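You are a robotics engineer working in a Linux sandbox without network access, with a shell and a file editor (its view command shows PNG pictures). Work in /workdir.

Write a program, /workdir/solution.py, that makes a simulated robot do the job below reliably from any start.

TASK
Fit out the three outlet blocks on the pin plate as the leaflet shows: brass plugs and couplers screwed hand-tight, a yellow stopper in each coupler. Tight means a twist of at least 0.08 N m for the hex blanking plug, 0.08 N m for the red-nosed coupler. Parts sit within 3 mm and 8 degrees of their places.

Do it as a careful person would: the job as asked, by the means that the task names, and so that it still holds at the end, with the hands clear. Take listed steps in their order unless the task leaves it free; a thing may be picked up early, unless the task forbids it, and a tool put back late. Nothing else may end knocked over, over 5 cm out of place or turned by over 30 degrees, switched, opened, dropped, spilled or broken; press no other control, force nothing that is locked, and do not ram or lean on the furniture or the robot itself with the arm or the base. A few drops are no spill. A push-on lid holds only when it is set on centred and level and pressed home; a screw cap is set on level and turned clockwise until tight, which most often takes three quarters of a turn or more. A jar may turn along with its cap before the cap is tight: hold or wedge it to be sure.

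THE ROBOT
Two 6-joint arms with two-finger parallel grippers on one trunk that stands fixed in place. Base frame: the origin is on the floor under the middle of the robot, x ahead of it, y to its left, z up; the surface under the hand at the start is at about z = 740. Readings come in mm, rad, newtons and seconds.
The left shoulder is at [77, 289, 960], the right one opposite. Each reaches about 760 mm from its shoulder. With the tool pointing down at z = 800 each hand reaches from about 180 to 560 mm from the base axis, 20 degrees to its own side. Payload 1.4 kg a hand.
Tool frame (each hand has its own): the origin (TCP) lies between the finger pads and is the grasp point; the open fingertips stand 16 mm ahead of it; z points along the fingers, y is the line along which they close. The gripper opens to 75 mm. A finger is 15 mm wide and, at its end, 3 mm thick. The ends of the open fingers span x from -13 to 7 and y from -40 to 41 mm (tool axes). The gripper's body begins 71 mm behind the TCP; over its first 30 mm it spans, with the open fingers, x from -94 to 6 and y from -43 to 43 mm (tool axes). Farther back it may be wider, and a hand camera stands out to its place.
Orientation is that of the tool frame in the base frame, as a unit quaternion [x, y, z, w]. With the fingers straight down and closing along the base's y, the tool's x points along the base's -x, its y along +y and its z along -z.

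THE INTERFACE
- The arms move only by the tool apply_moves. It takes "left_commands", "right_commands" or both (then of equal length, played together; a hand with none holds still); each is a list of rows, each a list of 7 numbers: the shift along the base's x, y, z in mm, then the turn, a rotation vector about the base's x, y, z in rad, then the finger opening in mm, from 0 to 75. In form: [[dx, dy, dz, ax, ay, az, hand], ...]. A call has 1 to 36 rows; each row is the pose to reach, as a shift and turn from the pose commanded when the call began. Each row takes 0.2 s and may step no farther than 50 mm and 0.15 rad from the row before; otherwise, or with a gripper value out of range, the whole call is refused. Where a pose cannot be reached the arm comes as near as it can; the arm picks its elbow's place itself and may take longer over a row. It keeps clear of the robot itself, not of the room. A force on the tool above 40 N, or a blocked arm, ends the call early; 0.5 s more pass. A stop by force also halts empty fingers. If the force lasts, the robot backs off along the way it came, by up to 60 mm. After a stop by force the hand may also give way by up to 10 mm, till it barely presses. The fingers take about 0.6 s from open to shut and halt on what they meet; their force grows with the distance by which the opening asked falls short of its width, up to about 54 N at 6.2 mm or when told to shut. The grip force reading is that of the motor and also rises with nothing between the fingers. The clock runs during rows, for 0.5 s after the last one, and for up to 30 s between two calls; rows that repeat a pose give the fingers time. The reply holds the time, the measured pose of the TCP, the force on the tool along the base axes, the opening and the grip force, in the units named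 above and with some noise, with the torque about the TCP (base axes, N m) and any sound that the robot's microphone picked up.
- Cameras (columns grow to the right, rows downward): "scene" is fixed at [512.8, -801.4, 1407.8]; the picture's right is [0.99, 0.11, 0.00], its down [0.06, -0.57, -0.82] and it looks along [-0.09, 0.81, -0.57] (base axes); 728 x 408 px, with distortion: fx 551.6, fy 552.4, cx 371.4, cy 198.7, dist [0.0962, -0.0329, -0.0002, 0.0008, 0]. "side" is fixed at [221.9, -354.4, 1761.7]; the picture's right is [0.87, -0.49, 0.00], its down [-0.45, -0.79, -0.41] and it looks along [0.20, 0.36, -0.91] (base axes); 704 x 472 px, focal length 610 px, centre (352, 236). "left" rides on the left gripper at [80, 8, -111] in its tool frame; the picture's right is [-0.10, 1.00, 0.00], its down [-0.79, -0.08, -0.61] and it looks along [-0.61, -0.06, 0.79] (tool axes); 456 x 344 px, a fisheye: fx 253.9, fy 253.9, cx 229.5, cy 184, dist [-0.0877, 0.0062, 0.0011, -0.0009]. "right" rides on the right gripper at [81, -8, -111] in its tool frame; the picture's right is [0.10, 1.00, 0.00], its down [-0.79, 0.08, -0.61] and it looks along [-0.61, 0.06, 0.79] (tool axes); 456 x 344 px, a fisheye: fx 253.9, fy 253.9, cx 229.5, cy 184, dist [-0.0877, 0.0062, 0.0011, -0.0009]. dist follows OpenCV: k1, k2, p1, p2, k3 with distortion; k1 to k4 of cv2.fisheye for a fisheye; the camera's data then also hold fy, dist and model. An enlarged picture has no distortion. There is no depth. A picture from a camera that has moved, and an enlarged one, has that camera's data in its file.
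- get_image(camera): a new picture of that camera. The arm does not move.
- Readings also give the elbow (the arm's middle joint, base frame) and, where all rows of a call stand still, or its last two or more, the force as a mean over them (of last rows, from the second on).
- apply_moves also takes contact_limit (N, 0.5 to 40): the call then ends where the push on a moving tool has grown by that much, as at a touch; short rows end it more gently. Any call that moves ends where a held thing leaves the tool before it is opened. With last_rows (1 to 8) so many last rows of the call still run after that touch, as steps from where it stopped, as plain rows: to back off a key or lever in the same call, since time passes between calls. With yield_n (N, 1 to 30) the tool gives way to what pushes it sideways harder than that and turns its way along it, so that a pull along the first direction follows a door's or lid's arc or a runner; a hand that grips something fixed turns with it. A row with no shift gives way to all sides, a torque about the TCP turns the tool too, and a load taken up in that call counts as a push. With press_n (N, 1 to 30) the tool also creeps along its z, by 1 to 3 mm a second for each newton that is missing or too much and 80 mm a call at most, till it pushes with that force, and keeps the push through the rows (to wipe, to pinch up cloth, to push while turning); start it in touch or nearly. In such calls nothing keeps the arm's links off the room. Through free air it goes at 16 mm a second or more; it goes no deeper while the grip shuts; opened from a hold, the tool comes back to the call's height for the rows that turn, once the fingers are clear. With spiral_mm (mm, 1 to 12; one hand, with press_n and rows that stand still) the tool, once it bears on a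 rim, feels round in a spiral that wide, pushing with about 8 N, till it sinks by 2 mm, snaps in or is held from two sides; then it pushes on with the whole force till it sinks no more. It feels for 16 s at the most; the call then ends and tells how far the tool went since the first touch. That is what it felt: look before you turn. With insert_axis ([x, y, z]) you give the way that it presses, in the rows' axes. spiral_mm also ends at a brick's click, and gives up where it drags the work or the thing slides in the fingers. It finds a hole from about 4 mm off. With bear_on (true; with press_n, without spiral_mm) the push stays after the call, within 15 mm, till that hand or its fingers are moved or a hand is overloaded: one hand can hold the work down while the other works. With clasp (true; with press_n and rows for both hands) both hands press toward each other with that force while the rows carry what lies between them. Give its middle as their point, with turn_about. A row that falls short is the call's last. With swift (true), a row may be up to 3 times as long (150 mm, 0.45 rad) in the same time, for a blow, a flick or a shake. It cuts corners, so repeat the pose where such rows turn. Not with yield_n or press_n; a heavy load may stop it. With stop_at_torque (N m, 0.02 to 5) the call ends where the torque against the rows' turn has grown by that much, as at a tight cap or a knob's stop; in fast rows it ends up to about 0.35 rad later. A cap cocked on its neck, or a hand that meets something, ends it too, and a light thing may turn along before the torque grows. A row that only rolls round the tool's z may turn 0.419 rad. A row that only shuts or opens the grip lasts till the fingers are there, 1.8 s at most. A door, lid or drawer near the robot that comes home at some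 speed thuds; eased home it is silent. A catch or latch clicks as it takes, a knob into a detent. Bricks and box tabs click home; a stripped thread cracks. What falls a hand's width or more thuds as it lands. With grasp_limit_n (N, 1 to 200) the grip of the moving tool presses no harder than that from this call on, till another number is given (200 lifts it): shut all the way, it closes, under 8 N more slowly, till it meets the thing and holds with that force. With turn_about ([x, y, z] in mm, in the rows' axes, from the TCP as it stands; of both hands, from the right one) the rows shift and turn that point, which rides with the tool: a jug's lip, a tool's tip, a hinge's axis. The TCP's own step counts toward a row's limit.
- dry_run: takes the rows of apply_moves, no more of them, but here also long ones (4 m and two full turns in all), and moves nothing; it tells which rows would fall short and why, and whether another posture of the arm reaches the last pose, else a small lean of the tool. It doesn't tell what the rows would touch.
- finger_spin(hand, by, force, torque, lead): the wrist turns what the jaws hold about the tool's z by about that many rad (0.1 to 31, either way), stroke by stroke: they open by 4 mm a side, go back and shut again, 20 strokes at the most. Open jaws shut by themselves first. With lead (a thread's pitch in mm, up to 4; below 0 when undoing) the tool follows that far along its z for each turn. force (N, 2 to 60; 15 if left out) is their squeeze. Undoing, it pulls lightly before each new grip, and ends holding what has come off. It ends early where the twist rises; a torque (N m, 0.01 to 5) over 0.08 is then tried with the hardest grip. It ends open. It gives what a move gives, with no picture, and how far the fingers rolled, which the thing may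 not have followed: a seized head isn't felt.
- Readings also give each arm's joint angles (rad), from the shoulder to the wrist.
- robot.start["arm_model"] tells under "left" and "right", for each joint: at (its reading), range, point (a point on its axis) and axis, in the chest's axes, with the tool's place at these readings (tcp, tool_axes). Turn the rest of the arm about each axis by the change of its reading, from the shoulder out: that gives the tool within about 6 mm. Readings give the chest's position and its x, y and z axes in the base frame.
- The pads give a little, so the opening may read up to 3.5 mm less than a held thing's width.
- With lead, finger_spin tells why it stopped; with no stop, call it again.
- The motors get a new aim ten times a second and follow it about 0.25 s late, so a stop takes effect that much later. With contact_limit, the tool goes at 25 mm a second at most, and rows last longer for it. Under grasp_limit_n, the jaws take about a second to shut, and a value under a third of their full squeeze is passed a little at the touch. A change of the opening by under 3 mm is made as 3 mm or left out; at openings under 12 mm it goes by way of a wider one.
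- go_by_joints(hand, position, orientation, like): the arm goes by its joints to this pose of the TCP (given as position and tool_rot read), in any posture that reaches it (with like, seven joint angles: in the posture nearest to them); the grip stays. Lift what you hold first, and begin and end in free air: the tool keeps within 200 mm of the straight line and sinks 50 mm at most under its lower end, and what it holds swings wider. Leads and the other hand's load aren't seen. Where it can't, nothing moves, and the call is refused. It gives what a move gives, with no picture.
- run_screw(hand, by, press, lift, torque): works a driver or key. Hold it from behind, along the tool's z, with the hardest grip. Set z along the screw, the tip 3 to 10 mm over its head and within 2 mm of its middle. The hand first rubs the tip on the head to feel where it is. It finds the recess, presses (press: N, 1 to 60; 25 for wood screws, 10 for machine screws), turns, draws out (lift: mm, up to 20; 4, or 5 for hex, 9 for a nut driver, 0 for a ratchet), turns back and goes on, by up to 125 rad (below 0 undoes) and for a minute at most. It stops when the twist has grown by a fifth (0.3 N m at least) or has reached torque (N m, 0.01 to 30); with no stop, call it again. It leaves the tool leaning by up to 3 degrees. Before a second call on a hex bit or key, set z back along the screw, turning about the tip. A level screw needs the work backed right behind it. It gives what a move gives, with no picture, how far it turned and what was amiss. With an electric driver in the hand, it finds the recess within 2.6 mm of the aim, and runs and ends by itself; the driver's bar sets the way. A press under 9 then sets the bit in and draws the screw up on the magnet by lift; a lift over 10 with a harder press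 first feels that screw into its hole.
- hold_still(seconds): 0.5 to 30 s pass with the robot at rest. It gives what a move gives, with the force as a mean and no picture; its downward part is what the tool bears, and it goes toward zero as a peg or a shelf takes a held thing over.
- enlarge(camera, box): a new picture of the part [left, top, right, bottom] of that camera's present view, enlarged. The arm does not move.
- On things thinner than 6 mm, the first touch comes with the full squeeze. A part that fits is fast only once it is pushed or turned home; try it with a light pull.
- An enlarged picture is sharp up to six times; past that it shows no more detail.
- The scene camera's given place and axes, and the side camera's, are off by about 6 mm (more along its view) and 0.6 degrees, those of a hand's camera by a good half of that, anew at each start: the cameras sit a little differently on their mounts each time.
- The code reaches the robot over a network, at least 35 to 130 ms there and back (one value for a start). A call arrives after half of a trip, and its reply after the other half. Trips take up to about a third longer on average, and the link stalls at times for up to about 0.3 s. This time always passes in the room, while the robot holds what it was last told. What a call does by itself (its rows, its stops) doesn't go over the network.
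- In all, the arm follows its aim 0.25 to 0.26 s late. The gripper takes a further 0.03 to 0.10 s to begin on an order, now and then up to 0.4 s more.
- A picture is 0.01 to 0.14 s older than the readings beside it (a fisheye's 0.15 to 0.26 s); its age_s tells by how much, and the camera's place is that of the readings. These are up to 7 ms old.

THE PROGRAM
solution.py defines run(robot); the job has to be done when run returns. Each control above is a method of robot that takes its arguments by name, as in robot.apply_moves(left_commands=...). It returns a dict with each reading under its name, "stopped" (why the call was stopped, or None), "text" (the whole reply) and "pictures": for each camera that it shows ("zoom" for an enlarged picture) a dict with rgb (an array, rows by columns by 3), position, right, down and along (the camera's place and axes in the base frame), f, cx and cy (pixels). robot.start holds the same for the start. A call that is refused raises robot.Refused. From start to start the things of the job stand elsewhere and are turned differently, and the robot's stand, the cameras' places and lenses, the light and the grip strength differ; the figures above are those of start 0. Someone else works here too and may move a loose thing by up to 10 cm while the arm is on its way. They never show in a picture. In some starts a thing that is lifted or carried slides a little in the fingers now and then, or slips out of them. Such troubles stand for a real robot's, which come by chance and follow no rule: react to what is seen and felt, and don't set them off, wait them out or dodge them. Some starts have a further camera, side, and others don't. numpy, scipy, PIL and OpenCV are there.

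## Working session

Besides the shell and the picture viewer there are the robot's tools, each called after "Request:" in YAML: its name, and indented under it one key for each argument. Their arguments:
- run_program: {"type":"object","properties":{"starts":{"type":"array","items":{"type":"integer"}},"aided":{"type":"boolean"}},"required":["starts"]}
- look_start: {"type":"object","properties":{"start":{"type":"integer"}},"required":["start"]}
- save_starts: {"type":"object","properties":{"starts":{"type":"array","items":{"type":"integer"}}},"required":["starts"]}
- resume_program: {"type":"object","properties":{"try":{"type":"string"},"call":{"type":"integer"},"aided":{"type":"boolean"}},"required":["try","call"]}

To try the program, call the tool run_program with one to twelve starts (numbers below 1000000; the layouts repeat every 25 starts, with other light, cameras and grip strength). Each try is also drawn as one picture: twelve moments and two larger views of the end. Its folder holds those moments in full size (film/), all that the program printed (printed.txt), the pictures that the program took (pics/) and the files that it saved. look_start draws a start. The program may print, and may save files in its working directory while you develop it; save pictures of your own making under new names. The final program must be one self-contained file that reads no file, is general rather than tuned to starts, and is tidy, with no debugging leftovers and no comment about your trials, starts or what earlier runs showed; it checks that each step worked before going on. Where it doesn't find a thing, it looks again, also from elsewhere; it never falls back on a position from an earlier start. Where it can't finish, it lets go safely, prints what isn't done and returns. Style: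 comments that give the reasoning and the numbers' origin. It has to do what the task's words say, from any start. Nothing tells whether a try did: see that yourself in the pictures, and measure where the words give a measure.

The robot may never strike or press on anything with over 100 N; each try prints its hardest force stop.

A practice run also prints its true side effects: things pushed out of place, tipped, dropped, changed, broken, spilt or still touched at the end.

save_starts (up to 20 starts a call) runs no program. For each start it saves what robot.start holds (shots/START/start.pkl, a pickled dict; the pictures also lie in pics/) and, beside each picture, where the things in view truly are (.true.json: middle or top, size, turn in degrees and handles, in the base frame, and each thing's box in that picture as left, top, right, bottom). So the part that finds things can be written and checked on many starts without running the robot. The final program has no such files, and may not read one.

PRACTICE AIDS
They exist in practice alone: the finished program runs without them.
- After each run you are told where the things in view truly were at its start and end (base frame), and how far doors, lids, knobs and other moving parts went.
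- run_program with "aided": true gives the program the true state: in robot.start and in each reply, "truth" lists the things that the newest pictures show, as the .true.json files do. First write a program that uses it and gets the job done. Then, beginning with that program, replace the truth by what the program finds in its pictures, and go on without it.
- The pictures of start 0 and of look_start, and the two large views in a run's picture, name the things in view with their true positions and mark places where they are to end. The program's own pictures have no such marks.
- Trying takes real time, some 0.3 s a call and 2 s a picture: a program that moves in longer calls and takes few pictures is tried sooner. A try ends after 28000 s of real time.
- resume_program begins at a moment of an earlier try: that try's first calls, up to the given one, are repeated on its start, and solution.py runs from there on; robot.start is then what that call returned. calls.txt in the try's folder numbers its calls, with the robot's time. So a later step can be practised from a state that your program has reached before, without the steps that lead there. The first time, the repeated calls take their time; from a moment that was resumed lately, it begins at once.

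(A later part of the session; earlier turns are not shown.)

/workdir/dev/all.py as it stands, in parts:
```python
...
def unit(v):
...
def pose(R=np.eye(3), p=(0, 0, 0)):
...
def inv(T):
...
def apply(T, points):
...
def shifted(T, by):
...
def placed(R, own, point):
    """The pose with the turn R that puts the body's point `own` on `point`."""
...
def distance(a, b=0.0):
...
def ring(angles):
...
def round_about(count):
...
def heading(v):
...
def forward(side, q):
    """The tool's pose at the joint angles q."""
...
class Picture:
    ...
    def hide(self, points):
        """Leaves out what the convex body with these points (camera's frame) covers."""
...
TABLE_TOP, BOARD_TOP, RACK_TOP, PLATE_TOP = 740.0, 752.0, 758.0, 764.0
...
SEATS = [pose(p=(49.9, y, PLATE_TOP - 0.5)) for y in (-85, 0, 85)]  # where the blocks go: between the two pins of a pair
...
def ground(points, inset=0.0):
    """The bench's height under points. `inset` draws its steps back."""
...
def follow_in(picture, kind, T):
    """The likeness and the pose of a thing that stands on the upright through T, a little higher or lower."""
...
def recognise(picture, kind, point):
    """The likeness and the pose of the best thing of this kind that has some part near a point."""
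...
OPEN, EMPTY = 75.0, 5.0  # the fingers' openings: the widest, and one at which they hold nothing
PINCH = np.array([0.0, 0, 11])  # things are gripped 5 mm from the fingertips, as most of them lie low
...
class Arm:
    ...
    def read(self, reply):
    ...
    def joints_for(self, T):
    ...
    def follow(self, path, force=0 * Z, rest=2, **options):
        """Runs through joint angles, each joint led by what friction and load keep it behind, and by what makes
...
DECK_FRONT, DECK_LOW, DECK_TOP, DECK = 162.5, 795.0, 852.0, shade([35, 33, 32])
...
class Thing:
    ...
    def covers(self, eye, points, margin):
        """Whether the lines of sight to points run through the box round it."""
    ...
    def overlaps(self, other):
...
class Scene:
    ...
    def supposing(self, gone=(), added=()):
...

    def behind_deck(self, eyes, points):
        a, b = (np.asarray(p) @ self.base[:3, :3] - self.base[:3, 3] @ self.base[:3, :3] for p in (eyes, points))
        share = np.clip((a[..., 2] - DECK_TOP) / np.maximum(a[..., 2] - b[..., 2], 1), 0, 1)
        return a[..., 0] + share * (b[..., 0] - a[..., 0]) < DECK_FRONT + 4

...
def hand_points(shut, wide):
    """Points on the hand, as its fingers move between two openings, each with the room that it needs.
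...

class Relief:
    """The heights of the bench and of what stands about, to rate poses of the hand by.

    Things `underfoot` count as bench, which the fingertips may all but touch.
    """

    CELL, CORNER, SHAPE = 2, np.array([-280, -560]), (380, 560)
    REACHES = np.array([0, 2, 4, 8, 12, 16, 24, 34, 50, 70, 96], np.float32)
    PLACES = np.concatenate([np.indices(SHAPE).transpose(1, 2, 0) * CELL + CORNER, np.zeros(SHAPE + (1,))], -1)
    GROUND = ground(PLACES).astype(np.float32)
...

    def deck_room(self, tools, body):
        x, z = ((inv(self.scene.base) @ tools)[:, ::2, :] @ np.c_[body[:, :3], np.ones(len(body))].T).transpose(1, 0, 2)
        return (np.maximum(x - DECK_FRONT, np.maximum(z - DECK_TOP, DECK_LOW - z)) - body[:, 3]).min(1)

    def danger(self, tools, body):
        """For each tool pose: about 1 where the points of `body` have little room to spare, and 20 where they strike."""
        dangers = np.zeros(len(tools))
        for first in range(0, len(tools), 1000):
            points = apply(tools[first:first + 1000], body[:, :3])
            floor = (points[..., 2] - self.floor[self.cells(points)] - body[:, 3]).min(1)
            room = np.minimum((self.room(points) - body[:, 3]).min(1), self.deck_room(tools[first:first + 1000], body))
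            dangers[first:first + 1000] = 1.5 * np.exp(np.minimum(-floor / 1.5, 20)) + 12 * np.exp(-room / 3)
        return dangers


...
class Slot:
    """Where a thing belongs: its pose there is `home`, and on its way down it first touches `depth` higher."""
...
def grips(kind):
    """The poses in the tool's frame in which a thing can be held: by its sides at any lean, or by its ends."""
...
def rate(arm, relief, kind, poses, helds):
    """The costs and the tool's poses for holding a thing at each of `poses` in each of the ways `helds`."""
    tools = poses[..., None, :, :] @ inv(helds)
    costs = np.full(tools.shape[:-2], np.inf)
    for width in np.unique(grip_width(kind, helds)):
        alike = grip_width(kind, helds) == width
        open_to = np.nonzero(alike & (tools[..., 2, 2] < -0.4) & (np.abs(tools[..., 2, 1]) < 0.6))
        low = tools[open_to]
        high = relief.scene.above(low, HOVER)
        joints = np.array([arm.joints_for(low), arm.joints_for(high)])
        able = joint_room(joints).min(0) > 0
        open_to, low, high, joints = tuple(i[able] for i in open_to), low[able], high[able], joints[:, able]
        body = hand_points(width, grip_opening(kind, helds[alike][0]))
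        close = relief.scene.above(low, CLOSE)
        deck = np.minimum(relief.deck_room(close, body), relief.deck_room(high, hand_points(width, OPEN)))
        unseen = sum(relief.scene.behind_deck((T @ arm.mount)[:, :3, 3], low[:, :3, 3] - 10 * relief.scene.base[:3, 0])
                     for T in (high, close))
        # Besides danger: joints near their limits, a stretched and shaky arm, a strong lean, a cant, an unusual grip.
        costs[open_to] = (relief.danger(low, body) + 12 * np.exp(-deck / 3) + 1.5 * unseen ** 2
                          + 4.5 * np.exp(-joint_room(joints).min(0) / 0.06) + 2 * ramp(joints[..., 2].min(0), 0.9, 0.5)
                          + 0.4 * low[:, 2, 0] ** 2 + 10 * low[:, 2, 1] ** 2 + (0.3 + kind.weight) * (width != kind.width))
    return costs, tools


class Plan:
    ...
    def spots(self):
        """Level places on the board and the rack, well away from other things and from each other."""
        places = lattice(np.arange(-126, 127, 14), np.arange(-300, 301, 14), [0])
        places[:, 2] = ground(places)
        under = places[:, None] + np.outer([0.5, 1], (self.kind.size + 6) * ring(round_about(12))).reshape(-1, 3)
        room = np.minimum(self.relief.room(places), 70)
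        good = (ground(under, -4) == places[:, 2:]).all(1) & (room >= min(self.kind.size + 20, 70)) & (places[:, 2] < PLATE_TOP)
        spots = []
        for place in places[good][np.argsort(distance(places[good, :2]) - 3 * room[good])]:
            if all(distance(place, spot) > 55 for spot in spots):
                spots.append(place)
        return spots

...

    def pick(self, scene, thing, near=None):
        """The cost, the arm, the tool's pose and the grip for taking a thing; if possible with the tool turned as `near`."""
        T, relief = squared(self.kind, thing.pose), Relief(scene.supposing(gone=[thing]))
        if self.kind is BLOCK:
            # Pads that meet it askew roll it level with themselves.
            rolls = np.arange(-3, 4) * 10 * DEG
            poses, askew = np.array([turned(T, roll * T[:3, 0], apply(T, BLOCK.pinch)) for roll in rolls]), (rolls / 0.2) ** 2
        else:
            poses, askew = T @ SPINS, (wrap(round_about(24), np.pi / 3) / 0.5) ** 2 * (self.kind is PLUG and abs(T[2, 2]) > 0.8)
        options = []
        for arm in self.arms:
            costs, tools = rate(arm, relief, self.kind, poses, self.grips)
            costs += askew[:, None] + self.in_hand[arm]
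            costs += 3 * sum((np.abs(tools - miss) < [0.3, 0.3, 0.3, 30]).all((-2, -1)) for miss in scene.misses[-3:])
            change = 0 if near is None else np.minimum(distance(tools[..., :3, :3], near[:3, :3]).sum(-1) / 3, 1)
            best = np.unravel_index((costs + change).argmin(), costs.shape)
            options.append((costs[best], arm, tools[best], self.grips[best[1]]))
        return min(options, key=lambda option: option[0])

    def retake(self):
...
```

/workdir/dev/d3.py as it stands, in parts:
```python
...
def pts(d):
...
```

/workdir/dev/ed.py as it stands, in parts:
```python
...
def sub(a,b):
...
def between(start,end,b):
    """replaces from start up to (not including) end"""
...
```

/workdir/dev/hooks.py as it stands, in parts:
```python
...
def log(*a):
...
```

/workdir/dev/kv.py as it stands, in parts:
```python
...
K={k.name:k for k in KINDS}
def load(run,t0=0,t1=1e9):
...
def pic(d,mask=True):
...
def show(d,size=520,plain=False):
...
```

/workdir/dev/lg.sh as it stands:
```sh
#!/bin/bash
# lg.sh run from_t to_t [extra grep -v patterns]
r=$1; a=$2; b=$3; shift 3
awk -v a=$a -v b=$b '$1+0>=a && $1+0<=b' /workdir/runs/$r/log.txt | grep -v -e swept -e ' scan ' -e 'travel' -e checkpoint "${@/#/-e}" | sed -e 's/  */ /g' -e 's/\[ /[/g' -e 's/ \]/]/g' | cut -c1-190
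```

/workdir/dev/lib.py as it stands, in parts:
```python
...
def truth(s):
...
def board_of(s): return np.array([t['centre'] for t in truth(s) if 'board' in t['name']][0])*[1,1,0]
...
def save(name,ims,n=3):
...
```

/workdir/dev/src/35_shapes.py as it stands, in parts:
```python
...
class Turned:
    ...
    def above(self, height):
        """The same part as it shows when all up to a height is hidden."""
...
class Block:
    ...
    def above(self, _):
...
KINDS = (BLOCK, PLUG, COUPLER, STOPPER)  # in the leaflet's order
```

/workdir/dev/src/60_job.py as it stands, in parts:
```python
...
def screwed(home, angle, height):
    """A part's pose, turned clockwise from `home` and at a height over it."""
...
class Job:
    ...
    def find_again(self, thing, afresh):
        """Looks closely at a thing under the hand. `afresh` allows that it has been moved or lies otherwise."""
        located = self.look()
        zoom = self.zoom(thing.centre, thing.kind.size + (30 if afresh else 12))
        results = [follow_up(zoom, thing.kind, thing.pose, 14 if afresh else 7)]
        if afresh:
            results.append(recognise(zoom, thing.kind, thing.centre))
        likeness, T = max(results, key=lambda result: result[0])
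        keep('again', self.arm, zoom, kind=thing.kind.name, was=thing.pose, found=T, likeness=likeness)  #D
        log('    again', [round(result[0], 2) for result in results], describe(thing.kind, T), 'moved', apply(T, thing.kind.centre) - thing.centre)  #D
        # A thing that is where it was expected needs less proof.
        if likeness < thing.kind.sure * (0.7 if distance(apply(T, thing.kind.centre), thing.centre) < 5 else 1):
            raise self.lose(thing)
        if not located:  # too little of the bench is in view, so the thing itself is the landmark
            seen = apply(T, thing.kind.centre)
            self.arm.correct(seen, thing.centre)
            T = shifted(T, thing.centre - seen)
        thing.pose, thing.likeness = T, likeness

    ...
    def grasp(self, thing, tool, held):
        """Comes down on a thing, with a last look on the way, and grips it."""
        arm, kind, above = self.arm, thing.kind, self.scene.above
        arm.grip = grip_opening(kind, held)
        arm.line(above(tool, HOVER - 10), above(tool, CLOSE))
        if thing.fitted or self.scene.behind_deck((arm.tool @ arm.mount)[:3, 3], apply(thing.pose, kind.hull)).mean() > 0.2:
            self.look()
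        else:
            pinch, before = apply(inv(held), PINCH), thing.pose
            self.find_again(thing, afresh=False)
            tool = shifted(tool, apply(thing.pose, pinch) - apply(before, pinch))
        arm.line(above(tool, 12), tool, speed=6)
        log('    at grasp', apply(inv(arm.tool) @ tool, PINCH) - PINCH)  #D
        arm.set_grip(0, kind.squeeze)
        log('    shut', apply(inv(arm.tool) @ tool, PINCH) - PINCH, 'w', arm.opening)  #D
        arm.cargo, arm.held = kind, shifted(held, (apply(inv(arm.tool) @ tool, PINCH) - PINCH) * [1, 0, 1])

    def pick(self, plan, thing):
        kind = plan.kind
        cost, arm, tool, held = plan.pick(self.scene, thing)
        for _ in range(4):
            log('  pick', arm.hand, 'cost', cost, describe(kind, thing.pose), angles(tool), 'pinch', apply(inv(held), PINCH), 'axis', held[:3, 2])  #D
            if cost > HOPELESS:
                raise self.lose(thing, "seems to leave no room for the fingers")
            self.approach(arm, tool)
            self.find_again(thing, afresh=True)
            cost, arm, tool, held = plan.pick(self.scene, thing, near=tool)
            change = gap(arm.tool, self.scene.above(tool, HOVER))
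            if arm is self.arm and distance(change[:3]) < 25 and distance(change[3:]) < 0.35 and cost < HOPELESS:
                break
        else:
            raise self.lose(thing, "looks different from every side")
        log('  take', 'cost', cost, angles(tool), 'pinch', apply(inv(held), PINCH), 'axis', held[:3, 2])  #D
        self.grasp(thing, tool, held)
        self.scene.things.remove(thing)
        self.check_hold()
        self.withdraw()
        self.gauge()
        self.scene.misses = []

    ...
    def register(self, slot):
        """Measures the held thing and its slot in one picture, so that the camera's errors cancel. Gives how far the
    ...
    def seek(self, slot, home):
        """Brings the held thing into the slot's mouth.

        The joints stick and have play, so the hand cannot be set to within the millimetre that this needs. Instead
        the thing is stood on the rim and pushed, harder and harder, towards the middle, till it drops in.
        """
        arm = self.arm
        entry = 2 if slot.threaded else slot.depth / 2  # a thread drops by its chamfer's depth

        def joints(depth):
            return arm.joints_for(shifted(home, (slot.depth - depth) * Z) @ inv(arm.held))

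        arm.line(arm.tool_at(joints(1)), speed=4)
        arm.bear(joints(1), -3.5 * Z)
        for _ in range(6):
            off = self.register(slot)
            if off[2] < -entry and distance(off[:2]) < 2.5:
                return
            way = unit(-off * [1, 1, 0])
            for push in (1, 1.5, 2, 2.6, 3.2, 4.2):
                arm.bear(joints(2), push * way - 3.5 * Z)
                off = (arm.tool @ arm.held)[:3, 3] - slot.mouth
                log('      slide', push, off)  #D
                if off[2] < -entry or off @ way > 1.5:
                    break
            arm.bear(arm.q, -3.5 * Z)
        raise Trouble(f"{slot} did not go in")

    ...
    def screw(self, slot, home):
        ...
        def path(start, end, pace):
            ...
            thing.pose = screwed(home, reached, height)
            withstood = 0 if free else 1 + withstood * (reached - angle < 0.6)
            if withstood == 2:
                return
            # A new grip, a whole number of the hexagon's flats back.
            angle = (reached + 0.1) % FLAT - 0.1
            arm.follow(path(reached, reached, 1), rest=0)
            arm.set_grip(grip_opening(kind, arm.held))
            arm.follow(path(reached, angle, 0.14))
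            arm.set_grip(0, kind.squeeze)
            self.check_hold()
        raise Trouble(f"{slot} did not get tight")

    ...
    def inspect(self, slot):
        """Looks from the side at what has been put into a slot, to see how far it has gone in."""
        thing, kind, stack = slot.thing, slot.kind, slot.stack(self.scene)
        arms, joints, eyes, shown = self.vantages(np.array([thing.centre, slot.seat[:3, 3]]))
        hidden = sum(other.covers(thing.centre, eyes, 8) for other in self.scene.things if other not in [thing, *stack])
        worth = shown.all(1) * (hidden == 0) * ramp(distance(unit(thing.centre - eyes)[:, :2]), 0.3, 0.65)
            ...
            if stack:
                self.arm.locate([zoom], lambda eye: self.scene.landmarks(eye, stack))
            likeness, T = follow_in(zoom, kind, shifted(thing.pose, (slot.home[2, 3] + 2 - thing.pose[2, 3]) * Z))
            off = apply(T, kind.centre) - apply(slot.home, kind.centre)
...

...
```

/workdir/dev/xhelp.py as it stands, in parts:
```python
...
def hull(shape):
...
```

```bash
cd /workdir && dev/lg.sh 030_start68 1532 1600 locate | cut -c1-250 | sed -e 's/gauge.*coupler at/at/' | head -62; grep -h "register\| fit the" runs/030*/log.txt | awk '/fit the/{k=$4} /register/{gsub(/[][]/," "); if($5<4 && (k=="plug"||k=="coupler")) printf "%.1f\n", int($5*2+100.5)/2-50}' | sort -n | uniq -c | tr '\n' ';'; python3 dev/kv.py 030_start68 1550 1562 gauge
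```

```text
1532 at [70.3 -84.6 827.] tilt 1 dir -180 | true coupler off [-0.7 0.4 1.] yaw 142 tilt 1
1532 register [0.7 -0.9 13.3] tilt [-0.7 0.7] yaw -179.80
1536 at [69.9 -84.8 814.7] tilt 0 dir -180 | true coupler off [-0.1 -1.8 0.7] yaw 142 tilt 1
1536 register [-0.6 1.2 0.7] tilt [-0.4 0.4] yaw -179.81
1537 slide 1 [1.1 -0.7 0.2]
1539 slide 1.50 [1.3 -0.9 -0.1]
1540 slide 2 [1.6 -1.9 -0.3]
1541 at [70.1 -84.6 814.6] tilt 0 dir 180 | true coupler off [0.1 -1.6 0.6] yaw 141 tilt 1
1541 register [-0.4 1. 0.6] tilt [-0.5 0.2] yaw 179.77
1543 slide 1 [0.7 0.4 0.2]
1544 slide 1.50 [1.2 -0.1 0.1]
1546 slide 2 [1.9 -1. -0.1]
1547 at [70.8 -83.8 814.9] tilt 0 dir 180 | true coupler off [-0.2 -0.8 0.9] yaw 141 tilt 1
1547 register [-0.2 0.8 0.4] tilt [-0.2 0.2] yaw 179.89
1548 slide 1 [-0.1 -0.2 -0.]
1550 slide 1.50 [0.4 -0.7 -0.2]
1551 slide 2 [0.8 -1.4 -0.3]
1553 at [69.5 -83.6 814.7] tilt 0 dir 180 | true coupler off [-1.5 0.4 0.7] yaw 141 tilt 2
1553 register [-0.1 0.5 0.4] tilt [-0.3 0.] yaw 179.68
1554 slide 1 [0.7 -1.3 0.1]
1555 slide 1.50 [1.1 -1.6 0.1]
1557 at [70.3 -84.6 814.8] tilt 0 dir 180 | true coupler off [-0.7 -0.6 0.8] yaw 141 tilt 2
1557 register [-0.1 0.3 0.3] tilt [-0.2 0.1] yaw 179.81
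1558 slide 1 [1. -0.9 -0.3]
1560 slide 1.50 [1.4 -1.3 0.1]
1561 at [70. -83.7 815.] tilt 0 dir 180 | true coupler off [-1. 0.3 1.] yaw 141 tilt 2
1561 register [-0.2 0.1 0.4] tilt [0.1 0.1] yaw 179.54
1563 slide 1 [1.1 -1.4 -0.2]
1564 TROUBLE the coupler of the right outlet did not go in
1568 release cost 4.99 fit 1.92
1568 fit the coupler of the right outlet right yaw 90 lean 31 cant 1
1573 at [68.3 -86.8 877.6] tilt 1 dir 179 | true coupler off [-0.7 0.2 0.6] yaw 141 tilt 1
1575 at [70.8 -87.3 826.9] tilt 0 dir -180 | true coupler off [-1.2 -1.3 0.9] yaw 142 tilt 1
1575 register [1. -3.4 13.2] tilt [0. 0.3] yaw 179.98
1579 at [69.8 -83.6 814.2] tilt 1 dir 180 | true coupler off [-0.2 -0.6 0.2] yaw 141 tilt 1
1579 register [-0.6 1.4 0.5] tilt [0.2 0.9] yaw 179.85
1581 slide 1 [1.3 -1.1 0.2]
1582 slide 1.50 [1.7 -1.3 -0.2]
1583 at [70.7 -85. 814.8] tilt 0 dir 180 | true coupler off [0.7 -2. 0.8] yaw 142 tilt 1
1583 register [-0.4 1.1 0.5] tilt [0. 0.2] yaw -179.82
1585 slide 1 [0.2 -0. 0.3]
1586 slide 1.50 [0.7 -0.7 -0.1]
1588 slide 2 [0.8 -1. -0.1]
1589 slide 2.60 [1.4 -1.8 -0.3]
1590 at [70.4 -84.6 814.9] tilt 0 dir 180 | true coupler off [-0.6 -0.6 0.9] yaw 141 tilt 2
1590 register [-0.1 0.8 0.3] tilt [-0. -0.] yaw -179.97
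1592 slide 1 [0.6 -0.3 -0.1]
1593 slide 1.50 [0.8 -0.8 -0.4]
1595 slide 2 [0.8 -1. -0.5]
1596 slide 2.60 [0.1 -5.5 -2.4]
1597 at [69.9 -87.6 812.2] tilt 0 dir 180 | true coupler off [-0.1 -0.6 0.2] yaw 138 tilt 2
1597 register [0.2 -0.9 -2.9] tilt [-0.2 1.6] yaw 179.85
      2 -28.0;      4 -27.5;     12 -26.5;      9 -26.0;      1 -25.0;      1 -24.5;      1 -23.5;      3 -21.5;      1 -20.5;      1 -19.5;      1 -17.0;      1 -13.0;      3 -12.5;      1 -11.0;      1 -9.0;      1 -4.5;      3 -4.0;     22 -3.0;     15 -2.5;      9 -2.0;      2 -1.5;      3 -1.0;      1 -0.5;     12 0.5;      1 1.0;      6 1.5;      1 2.0;3 [('gauge', 1553), ('gauge', 1557), ('gauge', 1561)]
```

View /tmp/kv.png

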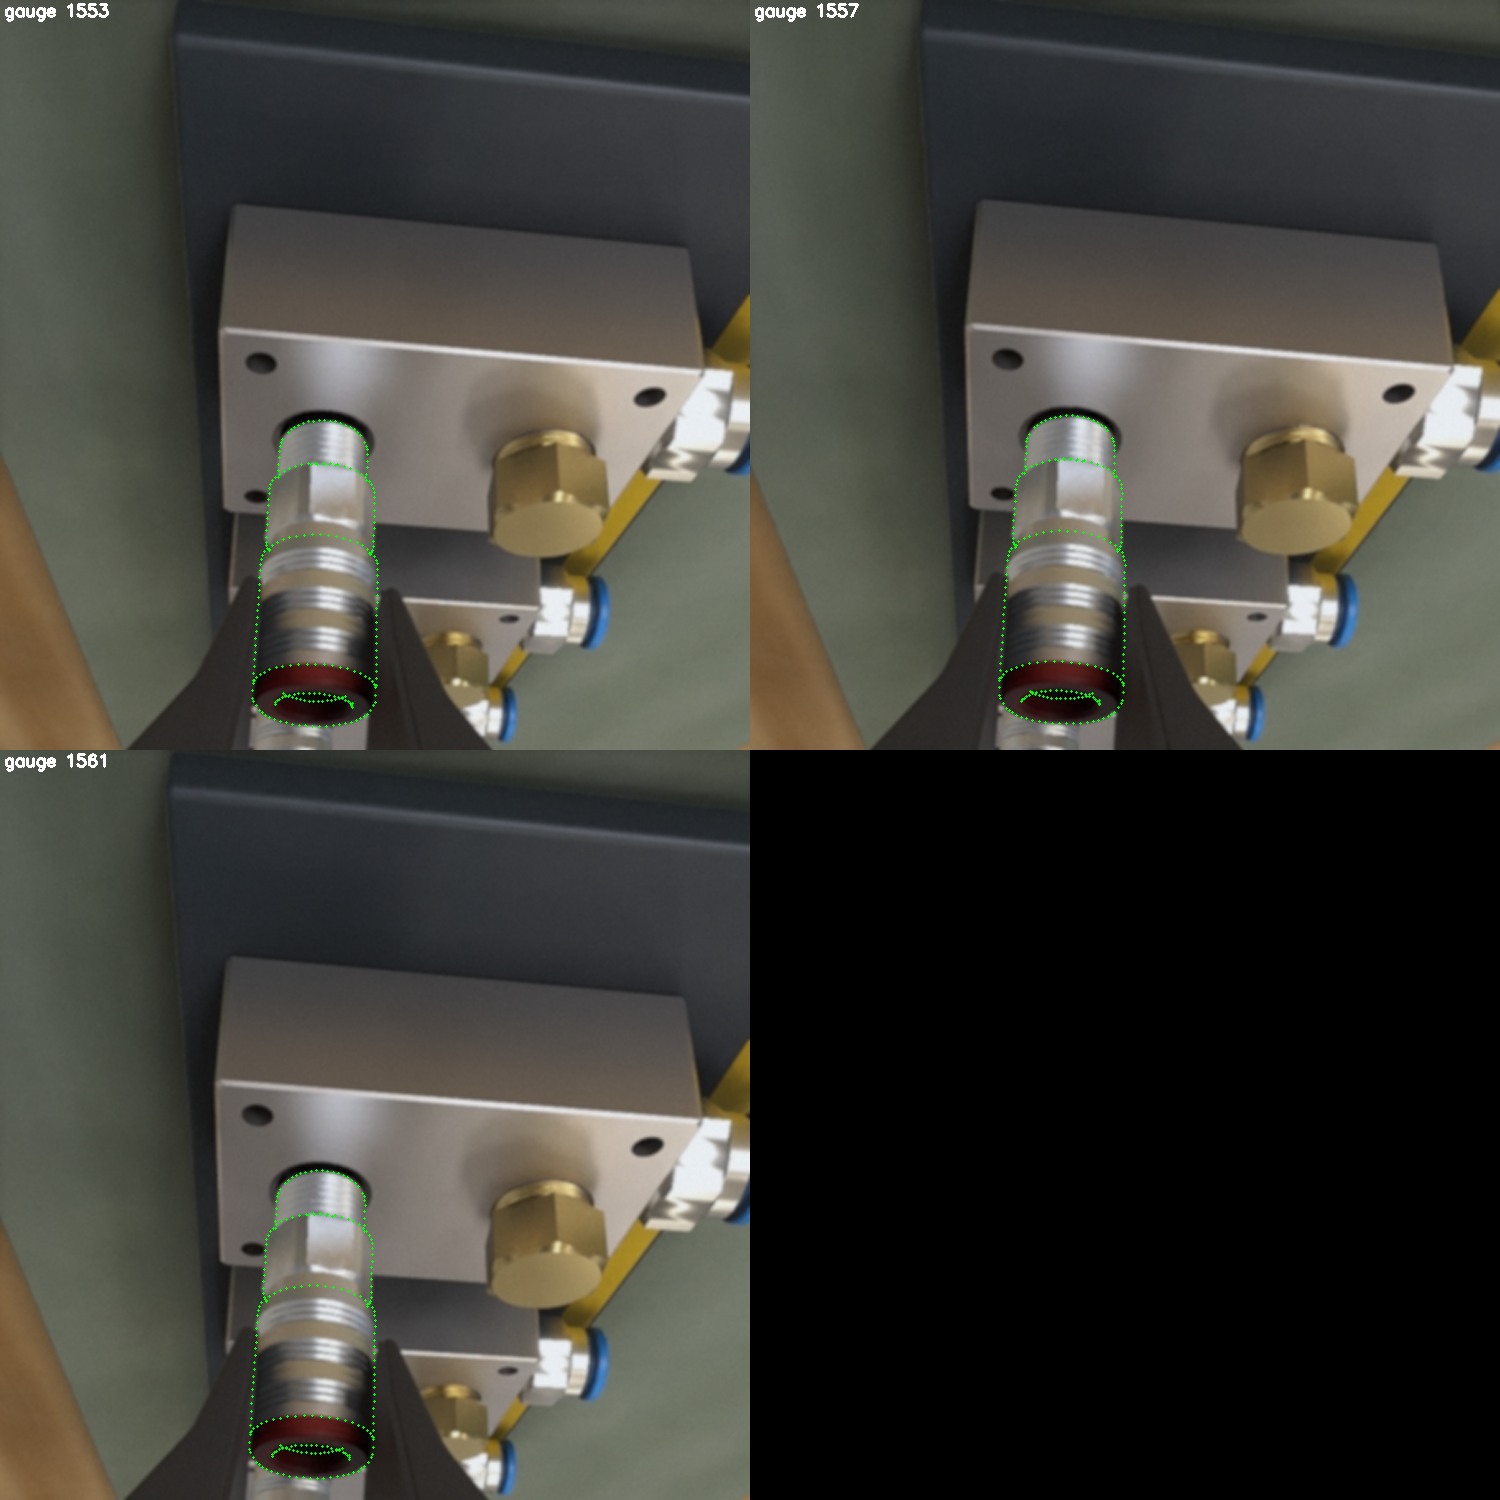

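```bash
cd /workdir && dev/lg.sh 030_start55 90 94 | cut -c1-150; dev/lg.sh 030_start68 1960 2045 locate view | cut -c1-170; grep "scan .*true stopper" runs/030_start68/log.txt | awk '$1>1963 && $1<2400' | grep "tilt 5.$" | cut -c1-130 | head -12; cat > /tmp/v.py <<'E'
__name__='x'; exec(open('/workdir/dev/kv.py').read())
A=[d for d in load('030_start55',93,93)]
B=[d for d in load('030_start68',1963,2400) if d['tag']=='scan' and distance(d['at'][:2],np.array([86,-230]))<20]
print(len(A),len(B))
save('/tmp/kv.png',[show(d,450) for d in A[:2]+B[:4]],3)
E
python3 /tmp/v.py
```

```text
 93 bolder 76 0.32
 93 locate left True 111 0.43 surprise 1.57 moved [1.8 14.9 -0.6]
 93 again [0.43, 0.56] coupler at [174.6 -238.1 749.6] tilt 90 dir 117 | true coupler off [1.6 -1.1 -0.4] yaw -151 tilt 91 moved [25.6 -132.3 -12.6]
 93 pick right cost 6075.03 coupler at [174.6 -238.1 749.6] tilt 90 dir 117 | true coupler off [1.6 -1.1 -0.4] yaw -151 tilt 91 yaw 117 lean -0 cant -
 93 TROUBLE a coupler seems to leave no room for the fingers
1961 shut [0.9 -0.7 1.5] w 16.50
1961 TRUE NEW PLACE stopper [86. -230. 763.] tilt 55
1963 !! stopped in row 4 (right hand): the held thing left the tool; the commanded pose is now the measured one []
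1963 TROUBLE the arm stopped: stopped in row 4 (right hand): the held thing left the tool; the commanded pose is now the measured one
2024 search over, missing []
2024 pick right cost 11.40 stopper at [86.9 -227.5 762.] tilt 88 dir -25 | true stopper off [0.9 2.5 -1.] yaw 144 tilt 55 yaw -25 lean 2 cant -0 pinch [0. 0. 14.] axis [-
2036 bolder 14 0.06
2036 again [0.25, 0.42] stopper at [86.4 -226.6 762.5] tilt 4 dir -2 | true stopper off [0.4 3.4 -0.5] yaw 144 tilt 55 moved [-0.5 0.9 0.6]
2036 pick right cost 1.00 stopper at [86.4 -226.6 762.5] tilt 4 dir -2 | true stopper off [0.4 3.4 -0.5] yaw 144 tilt 55 yaw -17 lean 25 cant 0 pinch [0. 0. 16.3] axis [-
2039 again [0.35, 0.32] stopper at [86.9 -226.9 761.3] tilt 5 dir -18 | true stopper off [0.9 3.1 -1.7] yaw 144 tilt 55 moved [0.5 -0.3 -1.2]
2039 take cost 1.12 yaw -18 lean 25 cant 0 pinch [0. 0. 16.3] axis [-0.4 0. -0.9]
2041 again [0.2] stopper at [87.3 -226.6 761.4] tilt 8 dir -29 | true stopper off [1.3 3.4 -1.6] yaw 144 tilt 55 moved [0.4 0.2 0.1]
2041 TROUBLE a stopper is no longer where it was
1971     scan 0.13 plug at [  85.7 -284.6  763.9] tilt 1 dir 1 | true stopper off [ -0.3 -54.6   0.9] yaw 144 tilt 55
1971     scan 0.17 plug at [  -4.4 -236.2  767.3] tilt 180 dir 26 | true stopper off [-90.4  -6.2   4.3] yaw 144 tilt 55
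1971     scan 0.13 plug at [  74.6 -185.3  766.4] tilt 90 dir -137 | true stopper off [-11.4  44.7   3.4] yaw 144 tilt 55
1971     scan 0.13 plug at [  78.1 -234.1  768.6] tilt 178 dir 16 | true stopper off [-7.9 -4.1  5.6] yaw 144 tilt 55
1971     scan 0.36 stopper at [  87.3 -228.3  763.3] tilt 88 dir -143 | true stopper off [1.3 1.7 0.3] yaw 144 tilt 55
1971     scan 0.25 plug at [  -3.9 -286.5  767.7] tilt 176 dir 4 | true stopper off [-89.9 -56.5   4.7] yaw 144 tilt 55
1978     scan 0.14 plug at [  96.1 -157.3  768.8] tilt 5 dir 30 | true stopper off [10.1 72.7  5.8] yaw 144 tilt 55
1982     scan 0.38 stopper at [  89.4 -228.2  765. ] tilt 88 dir 146 | true stopper off [3.4 1.8 2. ] yaw 144 tilt 55
1988     scan 0.20 plug at [  85.  -178.   767.3] tilt 179 dir -5 | true stopper off [-1.  52.   4.3] yaw 144 tilt 55
2008     scan 0.13 plug at [   1.2 -209.   766.3] tilt 91 dir 81 | true stopper off [-84.8  21.    3.3] yaw 144 tilt 55
2019     scan 0.14 plug at [   0.1 -247.   767.1] tilt 90 dir -88 | true stopper off [-85.9 -17.    4.1] yaw 144 tilt 55
2024     scan 0.16 plug at [  84.8 -230.2  762.2] tilt 2 dir 24 | true stopper off [-1.2 -0.2 -0.8] yaw 144 tilt 55
2 6
```

View /tmp/kv.png

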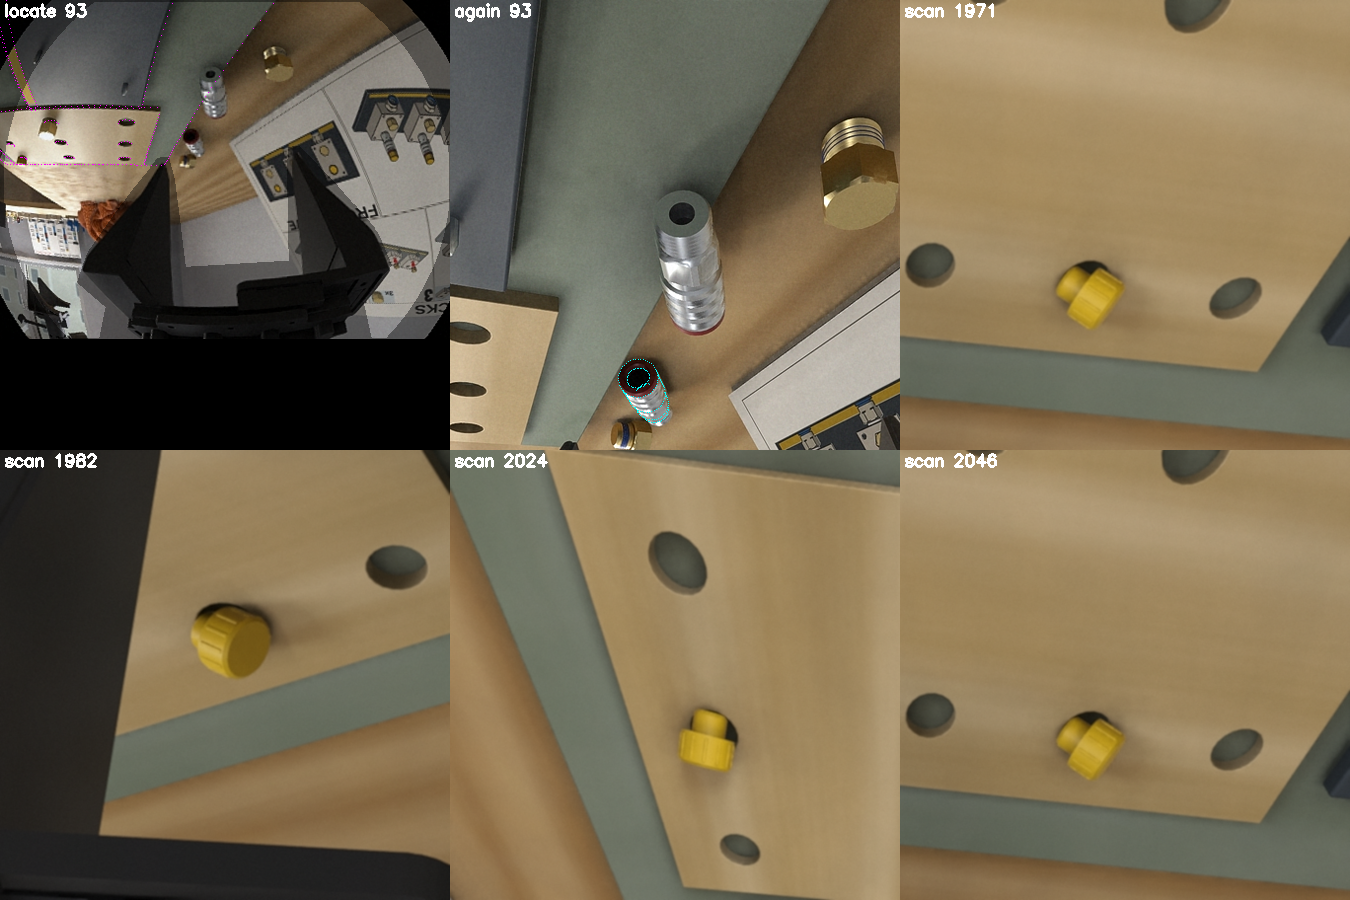

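```bash
cd /workdir && grep "  have.*stopper" runs/030_start68/log.txt | cut -c1-150; dev/lg.sh 030_start68 1935 1962 locate view | cut -c1-200; cat > /tmp/v.py <<'E'
exec(open('/workdir/dev/lib.py').read())
for s in range(25):
    B=board_of(s)
    for t in truth(s):
        if t['name'][:4] in ('twin','hex ','red-','yell') and min(abs(t['tilt']-a) for a in (0,90,180))>3: print(s,t['name'][:6],np.array(t['centre'])-B,t['tilt'],t['yaw'])
E
python3 /tmp/v.py
```

```text
 107   have 0.55 stopper at [ -85.8 -284.9  762.3] tilt 1 dir 11 | true stopper off [-0.8  0.1  1.3] yaw -90 tilt 0
 107   have 0.72 stopper at [-107.7  -85.5  760.9] tilt 1 dir 11 | true stopper off [-0.7  0.5 -0.1] yaw -63 tilt 0
 107   have 0.65 stopper at [-188.5 -204.4  749.7] tilt 87 dir -180 | true stopper off [-0.5  0.6  0.7] yaw -91 tilt 90
1937 bolder 66 0.19
1941 down [-2.9 -1.2 -4.2] [-0.1 1.2 0.9]
1947 again [0.65, 0.65] stopper at [83.9 -242.8 766.7] tilt 1 dir -17 | true stopper off [1.9 1.2 -0.3] yaw 149 tilt 0 moved [3. 2.1 -0.8]
1947 pick right cost 0.91 stopper at [83.9 -242.8 766.7] tilt 1 dir -17 | true stopper off [1.9 1.2 -0.3] yaw 149 tilt 0 yaw 13 lean 25 cant 0 pinch [0. 0. 16.3] axis [-0.4 0. -0.9]
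1954 again [0.75, 0.75] stopper at [82. -243.9 767.8] tilt 1 dir -2 | true stopper off [0. 0.1 0.8] yaw 149 tilt 0 moved [-1.9 -1.2 1.1]
1954 take cost 0.91 yaw 13 lean 25 cant -0 pinch [0. 0. 16.3] axis [-0.4 0. -0.9]
1956 again [0.74] stopper at [82.1 -244.1 767.9] tilt 1 dir 5 | true stopper off [0.1 -0.1 0.9] yaw 149 tilt 0 moved [0.1 -0.1 0.1]
1959 at grasp [1.2 -0.9 2.]
1961 shut [0.9 -0.7 1.5] w 16.50
1961 TRUE NEW PLACE stopper [86. -230. 763.] tilt 55
0 red-no [ 156. -204.  760.] 118 86.0
1 red-no [  86. -346.  756.] 69 166.0
3 red-no [-162. -286.  757.] 109 -131.0
4 red-no [ 163. -127.  757.] 110 107.0
4 red-no [ 162. -323.  758.] 111 110.0
7 red-no [ 156. -123.  760.] 118 94.0
9 red-no [ 164. -333.  756.] 68 -104.0
12 hex bl [ 160. -195.  752.] 5 -106.0
12 red-no [ 162. -242.  757.] 109 49.0
12 red-no [ 149. -344.  756.] 67 -176.0
16 twin-p [-155.  167.  764.] 19 104.0
18 red-no [ 160. -286.  758.] 113 79.0
19 red-no [-163. -296.  757.] 107 -53.0
21 red-no [169.   2. 755.] 71 -106.0
23 red-no [168. -21. 755.] 102 56.0
```

```bash
cd /workdir && grep -h "!! None" runs/030_start66/log.txt runs/030_start67/log.txt | cut -c1-420 | head -12; dev/lg.sh 030_start66 165 215 locate view '!!' again| cut -c1-210; python3 dev/d3.py | awk '{print $0}' | sed -e 's/  */ /g' | sort -t'm' -k2 -n | awk 'NR%4==0' 
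```

```text
 184       !! None ["left hand out of reach, approached as far as the arm can: row 9 (row 9: the arm would meet the robot's body; short by 5.0 mm and 0.0 rad)"]
 193       !! None ["left hand out of reach, approached as far as the arm can: row 4 (row 4: the arm would meet the robot's body; short by 11.0 mm and 0.0 rad)"]
 200       !! None ["left hand out of reach, approached as far as the arm can: row 3 (row 3: the arm would meet the robot's body; short by 9.0 mm and 0.0 rad)"]
 209       !! None ["left hand out of reach, approached as far as the arm can: row 4 (row 4: the arm would meet the robot's body; short by 8.0 mm and 0.0 rad)"]
 217       !! None ["left hand out of reach, approached as far as the arm can: row 4 (row 4: the arm would meet the robot's body; short by 12.0 mm and 0.0 rad)"]
 225       !! None ["left hand out of reach, approached as far as the arm can: row 4 (row 4: the arm would meet the robot's body; short by 10.0 mm and 0.0 rad)"]
 234       !! None ["left hand out of reach, approached as far as the arm can: row 4 (row 4: the arm would meet the robot's body; short by 14.0 mm and 0.0 rad)"]
 242       !! None ["left hand out of reach, approached as far as the arm can: row 4 (row 4: the arm would meet the robot's body; short by 7.0 mm and 0.0 rad)"]
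1473       !! None ["right hand out of reach, approached as far as the arm can: row 4 (row 4: the arm would meet the robot's body; short by 5.0 mm and 0.0 rad)"]
 174 inspect 0.82 [-0.2 0.4 -0.3] slant 0.72 block at [37.7 0.4 776.2] tilt 0 dir -0 | true block off [-0.3 -0.6 0.2] yaw 0 tilt 0
 174 SLOT 2 the block of the right outlet
 174 pick left cost 14.62 block at [-155.7 166.6 763.9] tilt 18 dir 104 | true block off [-0.7 -0.4 -0.1] yaw 104 tilt 18 yaw -74 lean -14 cant -12 pinch [-52. -0. 13.] axis [0.3 -0.2 -0.9]
 180 take cost 14.15 yaw -72 lean -26 cant -12 pinch [-52. 0. 13.] axis [0.5 -0.2 -0.9]
 184 TROUBLE the arm stopped: out of reach
 186 pick left cost 16.81 block at [-155.7 164.9 763.5] tilt 18 dir 104 | true block off [-0.7 -2.1 -0.5] yaw 104 tilt 18 yaw -77 lean 5 cant -14 pinch [-52. 0. 13.] axis [0. -0.4 -0.9]
 190 take cost 17.21 yaw -77 lean 5 cant -14 pinch [-52. 0. 13.] axis [0. -0.4 -0.9]
 193 TROUBLE the arm stopped: out of reach
 194 pick left cost 17.15 block at [-156.2 164.8 763.4] tilt 18 dir 104 | true block off [-1.2 -2.2 -0.6] yaw 104 tilt 18 yaw -72 lean -26 cant -12 pinch [-52. 0. 13.] axis [0.5 -0.2 -0.9]
 198 take cost 17.17 yaw -72 lean -26 cant -12 pinch [-52. 0. 13.] axis [0.5 -0.2 -0.9]
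 200 TROUBLE the arm stopped: out of reach
 202 pick left cost 19.82 block at [-155.5 164.9 762.9] tilt 18 dir 104 | true block off [-0.5 -2.1 -1.1] yaw 104 tilt 18 yaw -77 lean 5 cant -14 pinch [-52. 0. 13.] axis [0. -0.4 -0.9]
 206 take cost 20.29 yaw -77 lean 5 cant -14 pinch [-52. 0. 13.] axis [0. -0.4 -0.9]
 209 TROUBLE the arm stopped: out of reach
 211 pick left cost 17.17 block at [-156.2 164.8 763.1] tilt 18 dir 104 | true block off [-1.2 -2.2 -0.9] yaw 104 tilt 18 yaw -72 lean -26 cant -12 pinch [-52. 0. 13.] axis [0.5 -0.2 -0.9]
 214 take cost 17.16 yaw -72 lean -26 cant -12 pinch [-52. 0. 13.] axis [0.5 -0.2 -0.9]
100
[ 0 0 0 765 40 172] room 2 [ 7 -45 -71] [165 836]
[ -2 -31 -28 757 20 150] room 3 [ 6 -25 -33] [165 795]
[ 0 0 0 800 0 172] room 3 [ 6 -4 8] [166 792]
[ 0 0 0 840 40 172] room 3 [ 6 -23 16] [166 824]
[-103 1 7 758 70 253] room 3 [ -95 -57 -101] [165 853]
[ 11 15 -23 832 70 191] room 4 [ 6 57 -54] [164 856]
[ 57 -2 9 827 70 205] room 4 [ 6 46 -21] [167 855]
[-45 0 0 765 75 214] room 4 [ 7 -60 -71] [167 836]
[-16 7 4 785 40 195] room 5 [ 7 -45 -71] [167 852]
[-90 0 0 765 75 227] room 5 [-95 -60 -54] [168 819]
[-77 -10 6 856 70 209] room 6 [ 6 -40 0] [168 853]
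[-90 0 -15 770 70 212] room 8 [-95 -57 -54] [171 837]
[ 0 15 0 770 70 291] room 10 [ 102 -22 -123] [161 862]
[ 45 0 0 840 40 201] room 12 [ 6 31 -21] [175 861]
[ 45 0 0 765 40 212] room 13 [ 7 45 -71] [175 836]
[ 45 0 0 800 40 212] room 15 [ 6 42 -54] [178 854]
[-45 0 0 765 0 214] room 15 [ 7 -45 -71] [177 836]
[ 30 -16 -16 839 20 195] room 17 [ 6 25 -33] [179 865]
[-90 0 -30 770 40 202] room 17 [-21 -25 0] [180 783]
[ 45 0 0 800 0 212] room 19 [ 7 45 -71] [175 871]
[-90 0 0 765 0 227] room 20 [-95 -45 -71] [182 836]
[-90 0 0 840 40 213] room 20 [-40 -31 -21] [182 861]
[ 45 0 0 840 0 201] room 23 [ 6 15 -33] [186 873]
[-99 9 -26 791 20 209] room 27 [ -6 -13 16] [189 784]
```

```bash
cd /workdir && cat > /tmp/e.py <<'E'
exec(open('/workdir/dev/ed.py').read())
between("    def deck_room(self, tools, body):","    def danger(self","")
sub('''class Relief:
''','''def deck_room(tools, body):
    """For each tool pose in the base frame: the room that the points of `body` have to spare from the deck."""
    x, z = (tools[:, ::2, :] @ np.c_[body[:, :3], np.ones(len(body))].T).transpose(1, 0, 2)
    return (np.maximum(x - DECK_FRONT, np.maximum(z - DECK_TOP, DECK_LOW - z)) - body[:, 3]).min(1)


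class Relief:
''')
sub('''            room = np.minimum((self.room(points) - body[:, 3]).min(1), self.deck_room(tools[first:first + 1000], body))
''','''            deck = deck_room(inv(self.scene.base) @ tools[first:first + 1000], body)
            room = np.minimum((self.room(points) - body[:, 3]).min(1), deck)
''')
sub('''        deck = np.minimum(relief.deck_room(close, body), relief.deck_room(high, hand_points(width, OPEN)))
''','''        # The robot itself keeps off the deck by its readings, and as if the fingers were open.
        deck = np.min([deck_room(forward(arm.side, q), hand_points(OPEN, OPEN)) for q in (*joints, arm.joints_for(close))], 0)
''')
sub('''        good = (ground(under, -4) == places[:, 2:]).all(1) & (room >= min(self.kind.size + 20, 70)) & (places[:, 2] < PLATE_TOP)
''','''        level = np.all([ground(under, inset) == places[:, 2:] for inset in (-4, 4)], (0, 2))
        good = level & (room >= min(self.kind.size + 20, 70)) & (places[:, 2] < PLATE_TOP)
''')
sub("np.outer([0.5, 1], (self.kind.size + 6) * ring(round_about(12)))","np.outer([0.5, 1], max(self.kind.size, 25) * ring(round_about(12)))")
# flip-flop
sub('''    def pick(self, scene, thing, near=None):
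        """The cost, the arm, the tool's pose and the grip for taking a thing; if possible with the tool turned as `near`."""''',
'''    def pick(self, scene, thing, near=None, loyalty=0):
        """The cost, the arm, the tool's pose and the grip for taking a thing. The arm and the tool's turn `near` are
        given up only to save more than `loyalty`."""''')
sub('''            change = 0 if near is None else np.minimum(distance(tools[..., :3, :3], near[:3, :3]).sum(-1) / 3, 1)
            best = np.unravel_index((costs + change).argmin(), costs.shape)
            options.append((costs[best], arm, tools[best], self.grips[best[1]]))
        return min(options, key=lambda option: option[0])
''','''            change = np.minimum(distance(tools[..., :3, :3], near[1][:3, :3]).sum(-1) / 2, 1) if near and arm is near[0] else 1
            rank = costs + loyalty * change
            best = np.unravel_index(rank.argmin(), costs.shape)
            options.append((rank[best], costs[best], arm, tools[best], self.grips[best[1]]))
        return min(options, key=lambda option: option[0])[1:]
''')
sub('''        for _ in range(4):
            log('  pick\'''','''        for loyalty in (1, 4, 10, 25):
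            log('  pick\'''')
sub("plan.pick(self.scene, thing, near=tool)","plan.pick(self.scene, thing, (arm, tool), loyalty)")
# far jumps
sub('''        if afresh:
            results.append(recognise(zoom, thing.kind, thing.centre))
        likeness, T = max(results, key=lambda result: result[0])
''','''        if afresh:
            likeness, T = recognise(zoom, thing.kind, thing.centre)
            if likeness > 0 and not any(other.overlaps(Thing(thing.kind, T, 0)) for other in self.scene.supposing([thing]).things):
                results.append((likeness, T))
        likeness, T = max(results, key=lambda result: result[0] - distance(result[1][:3, 3], thing.pose[:3, 3]) / 700)
''')
# hidden at the last look
sub('''    def behind_deck(self''','''    def hidden(self, thing, eyes, margin=0):
        """The share of a thing that the deck and other things hide from each eye."""
        points = apply(thing.pose, thing.kind.hull[::7])
        screens = [other for other in self.things if other is not thing]
        return np.array([np.any([self.behind_deck(eye, points), *(other.covers(eye, points, margin) for other in screens)], 0).mean()
                         for eye in eyes])

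    def behind_deck(self''')
between("    def hidden(self, thing, eyes","    def behind_deck(self",'''    def hidden(self, thing, eye):
        """The share of a thing that the deck and other things hide."""
        points = apply(thing.pose, thing.kind.hull)
        covered = [other.covers(eye, points, 0) for other in self.things if other is not thing]
        return np.any([self.behind_deck(eye, points), *covered], 0).mean()

''')
sub("self.scene.behind_deck((arm.tool @ arm.mount)[:3, 3], apply(thing.pose, kind.hull)).mean() > 0.2","self.scene.hidden(thing, (arm.tool @ arm.mount)[:3, 3]) > 0.2")
# seek
sub("entry = 2 if slot.threaded else slot.depth / 2  # a thread drops by its chamfer's depth","entry = (3 if slot.threaded else slot.depth) / 2  # a thread drops only by its chamfers")
sub('''        for _ in range(6):
            off = self.register(slot)
            if off[2] < -entry and distance(off[:2]) < 2.5:
                return
            way = unit(-off * [1, 1, 0])
''','''        for overshoot in (1.5, 2.5, 3.5, 4, 4, 4):  # by the readings, which also show the joints' play
            off = self.register(slot)
            if off[2] < -entry and distance(off[:2]) < 2.5:
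                return
            # If it seems to float over the rim, it is in truth farther along the line of sight.
            sight = slot.mouth - (arm.tool @ arm.mount)[:3, 3]
            way = unit((sight / sight[2] * np.clip(off[2], 0, 1) - off) * [1, 1, 0])
''')
sub("off @ way > 1.5:","off @ way > overshoot:")
sub('''            arm.follow(path(reached, angle, 0.14))
''','''            arm.held = placed(arm.held[:3, :3], np.r_[apply(inv(arm.held), PINCH)[:2], kind.pinch[2]], PINCH)
            arm.follow(path(reached, angle, 0.14))
''')
sub("follow_in(zoom, kind, shifted(","follow_in(zoom, kind.above(slot.depth - 0.3), shifted(")
E
python3 /tmp/e.py; cat > /tmp/v.py <<'E'
__name__='x'; exec(open('/workdir/dev/d3.py').read())
r=np.array([deck_room(pts(d)[0][None],hand_points(75,75))[0] for d in data]); print(np.percentile(r,[0,5,25,50,75,95,100]))
for d,x in zip(data,r):
    if x>3: print(d.round(),x.round(1))
E
python3 /tmp/v.py; cat > dev/g6.py <<'E'
__name__='x'; exec(open('/workdir/dev/kv.py').read())
SL=[Slot(kind, seat) for kind in KINDS for seat in SEATS[::-1]]; E={}
for run in sorted(glob.glob('/workdir/runs/030_*')):
    for d in load(run.split('/')[-1]):
        if d['tag']!='fitted' or d['kind']=='block': continue
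        kind=K[d['kind']]; s=min((s for s in SL if s.kind is kind),key=lambda s:distance(s.home[:3,3],d['found'][:3,3])); c=apply(s.home,kind.centre)
        t=min((np.array(t['centre'])-d['board'] for t in d['truth']),key=lambda p:distance(p,c))
        if distance(t,c)>6: continue
        P=pic(d); row=[]
        for k in (kind,kind.above(s.depth-.3)):
            l,T=follow_in(P,k,screwed(s.home,-heading(d['found'][:3,0]),2)); row+=[l,apply(T,kind.centre)[2]-(t[2] if t[2]-c[2]>1.5 else c[2])]
        E.setdefault(kind.name,[]).append(row)
for k,v in E.items(): print(k,len(v)); print(np.percentile(v,[0,10,50,90,100],axis=0).T)
E
python3 dev/g6.py
```

```text
[-11.04  -5.33  -1.54   0.33   1.58   3.32   4.41]
[-90.   0.   0. 840.  75. 213.] 4.3
[-90.   0.   0. 840.  40. 213.] 4.3
[-90.   0.   0. 840.   0. 213.] 4.3
[  0.  15.   0. 770.  70. 291.] 4.4
[  0.  15.   0. 770.  40. 291.] 4.4
[ 38. -17.  25. 835.  70. 197.] 3.3
plug 26
[[ 0.26  0.3   0.34  0.38  0.42]
 [-0.04  0.12  0.43  0.88  2.43]
 [ 0.37  0.42  0.47  0.52  0.56]
 [-0.64  0.08  0.36  0.7   0.78]]
coupler 21
[[ 0.5   0.5   0.56  0.6   0.62]
 [-1.29 -0.1   0.32  0.68  1.18]
 [ 0.55  0.56  0.62  0.66  0.69]
 [-1.27 -0.34  0.39  0.66  0.84]]
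stopper 35
[[ 0.59  0.63  0.68  0.7   0.72]
 [-0.81 -0.66  0.13  0.91  1.7 ]
 [ 0.65  0.71  0.75  0.77  0.78]
 [-0.93 -0.63  0.1   1.05  1.68]]
```

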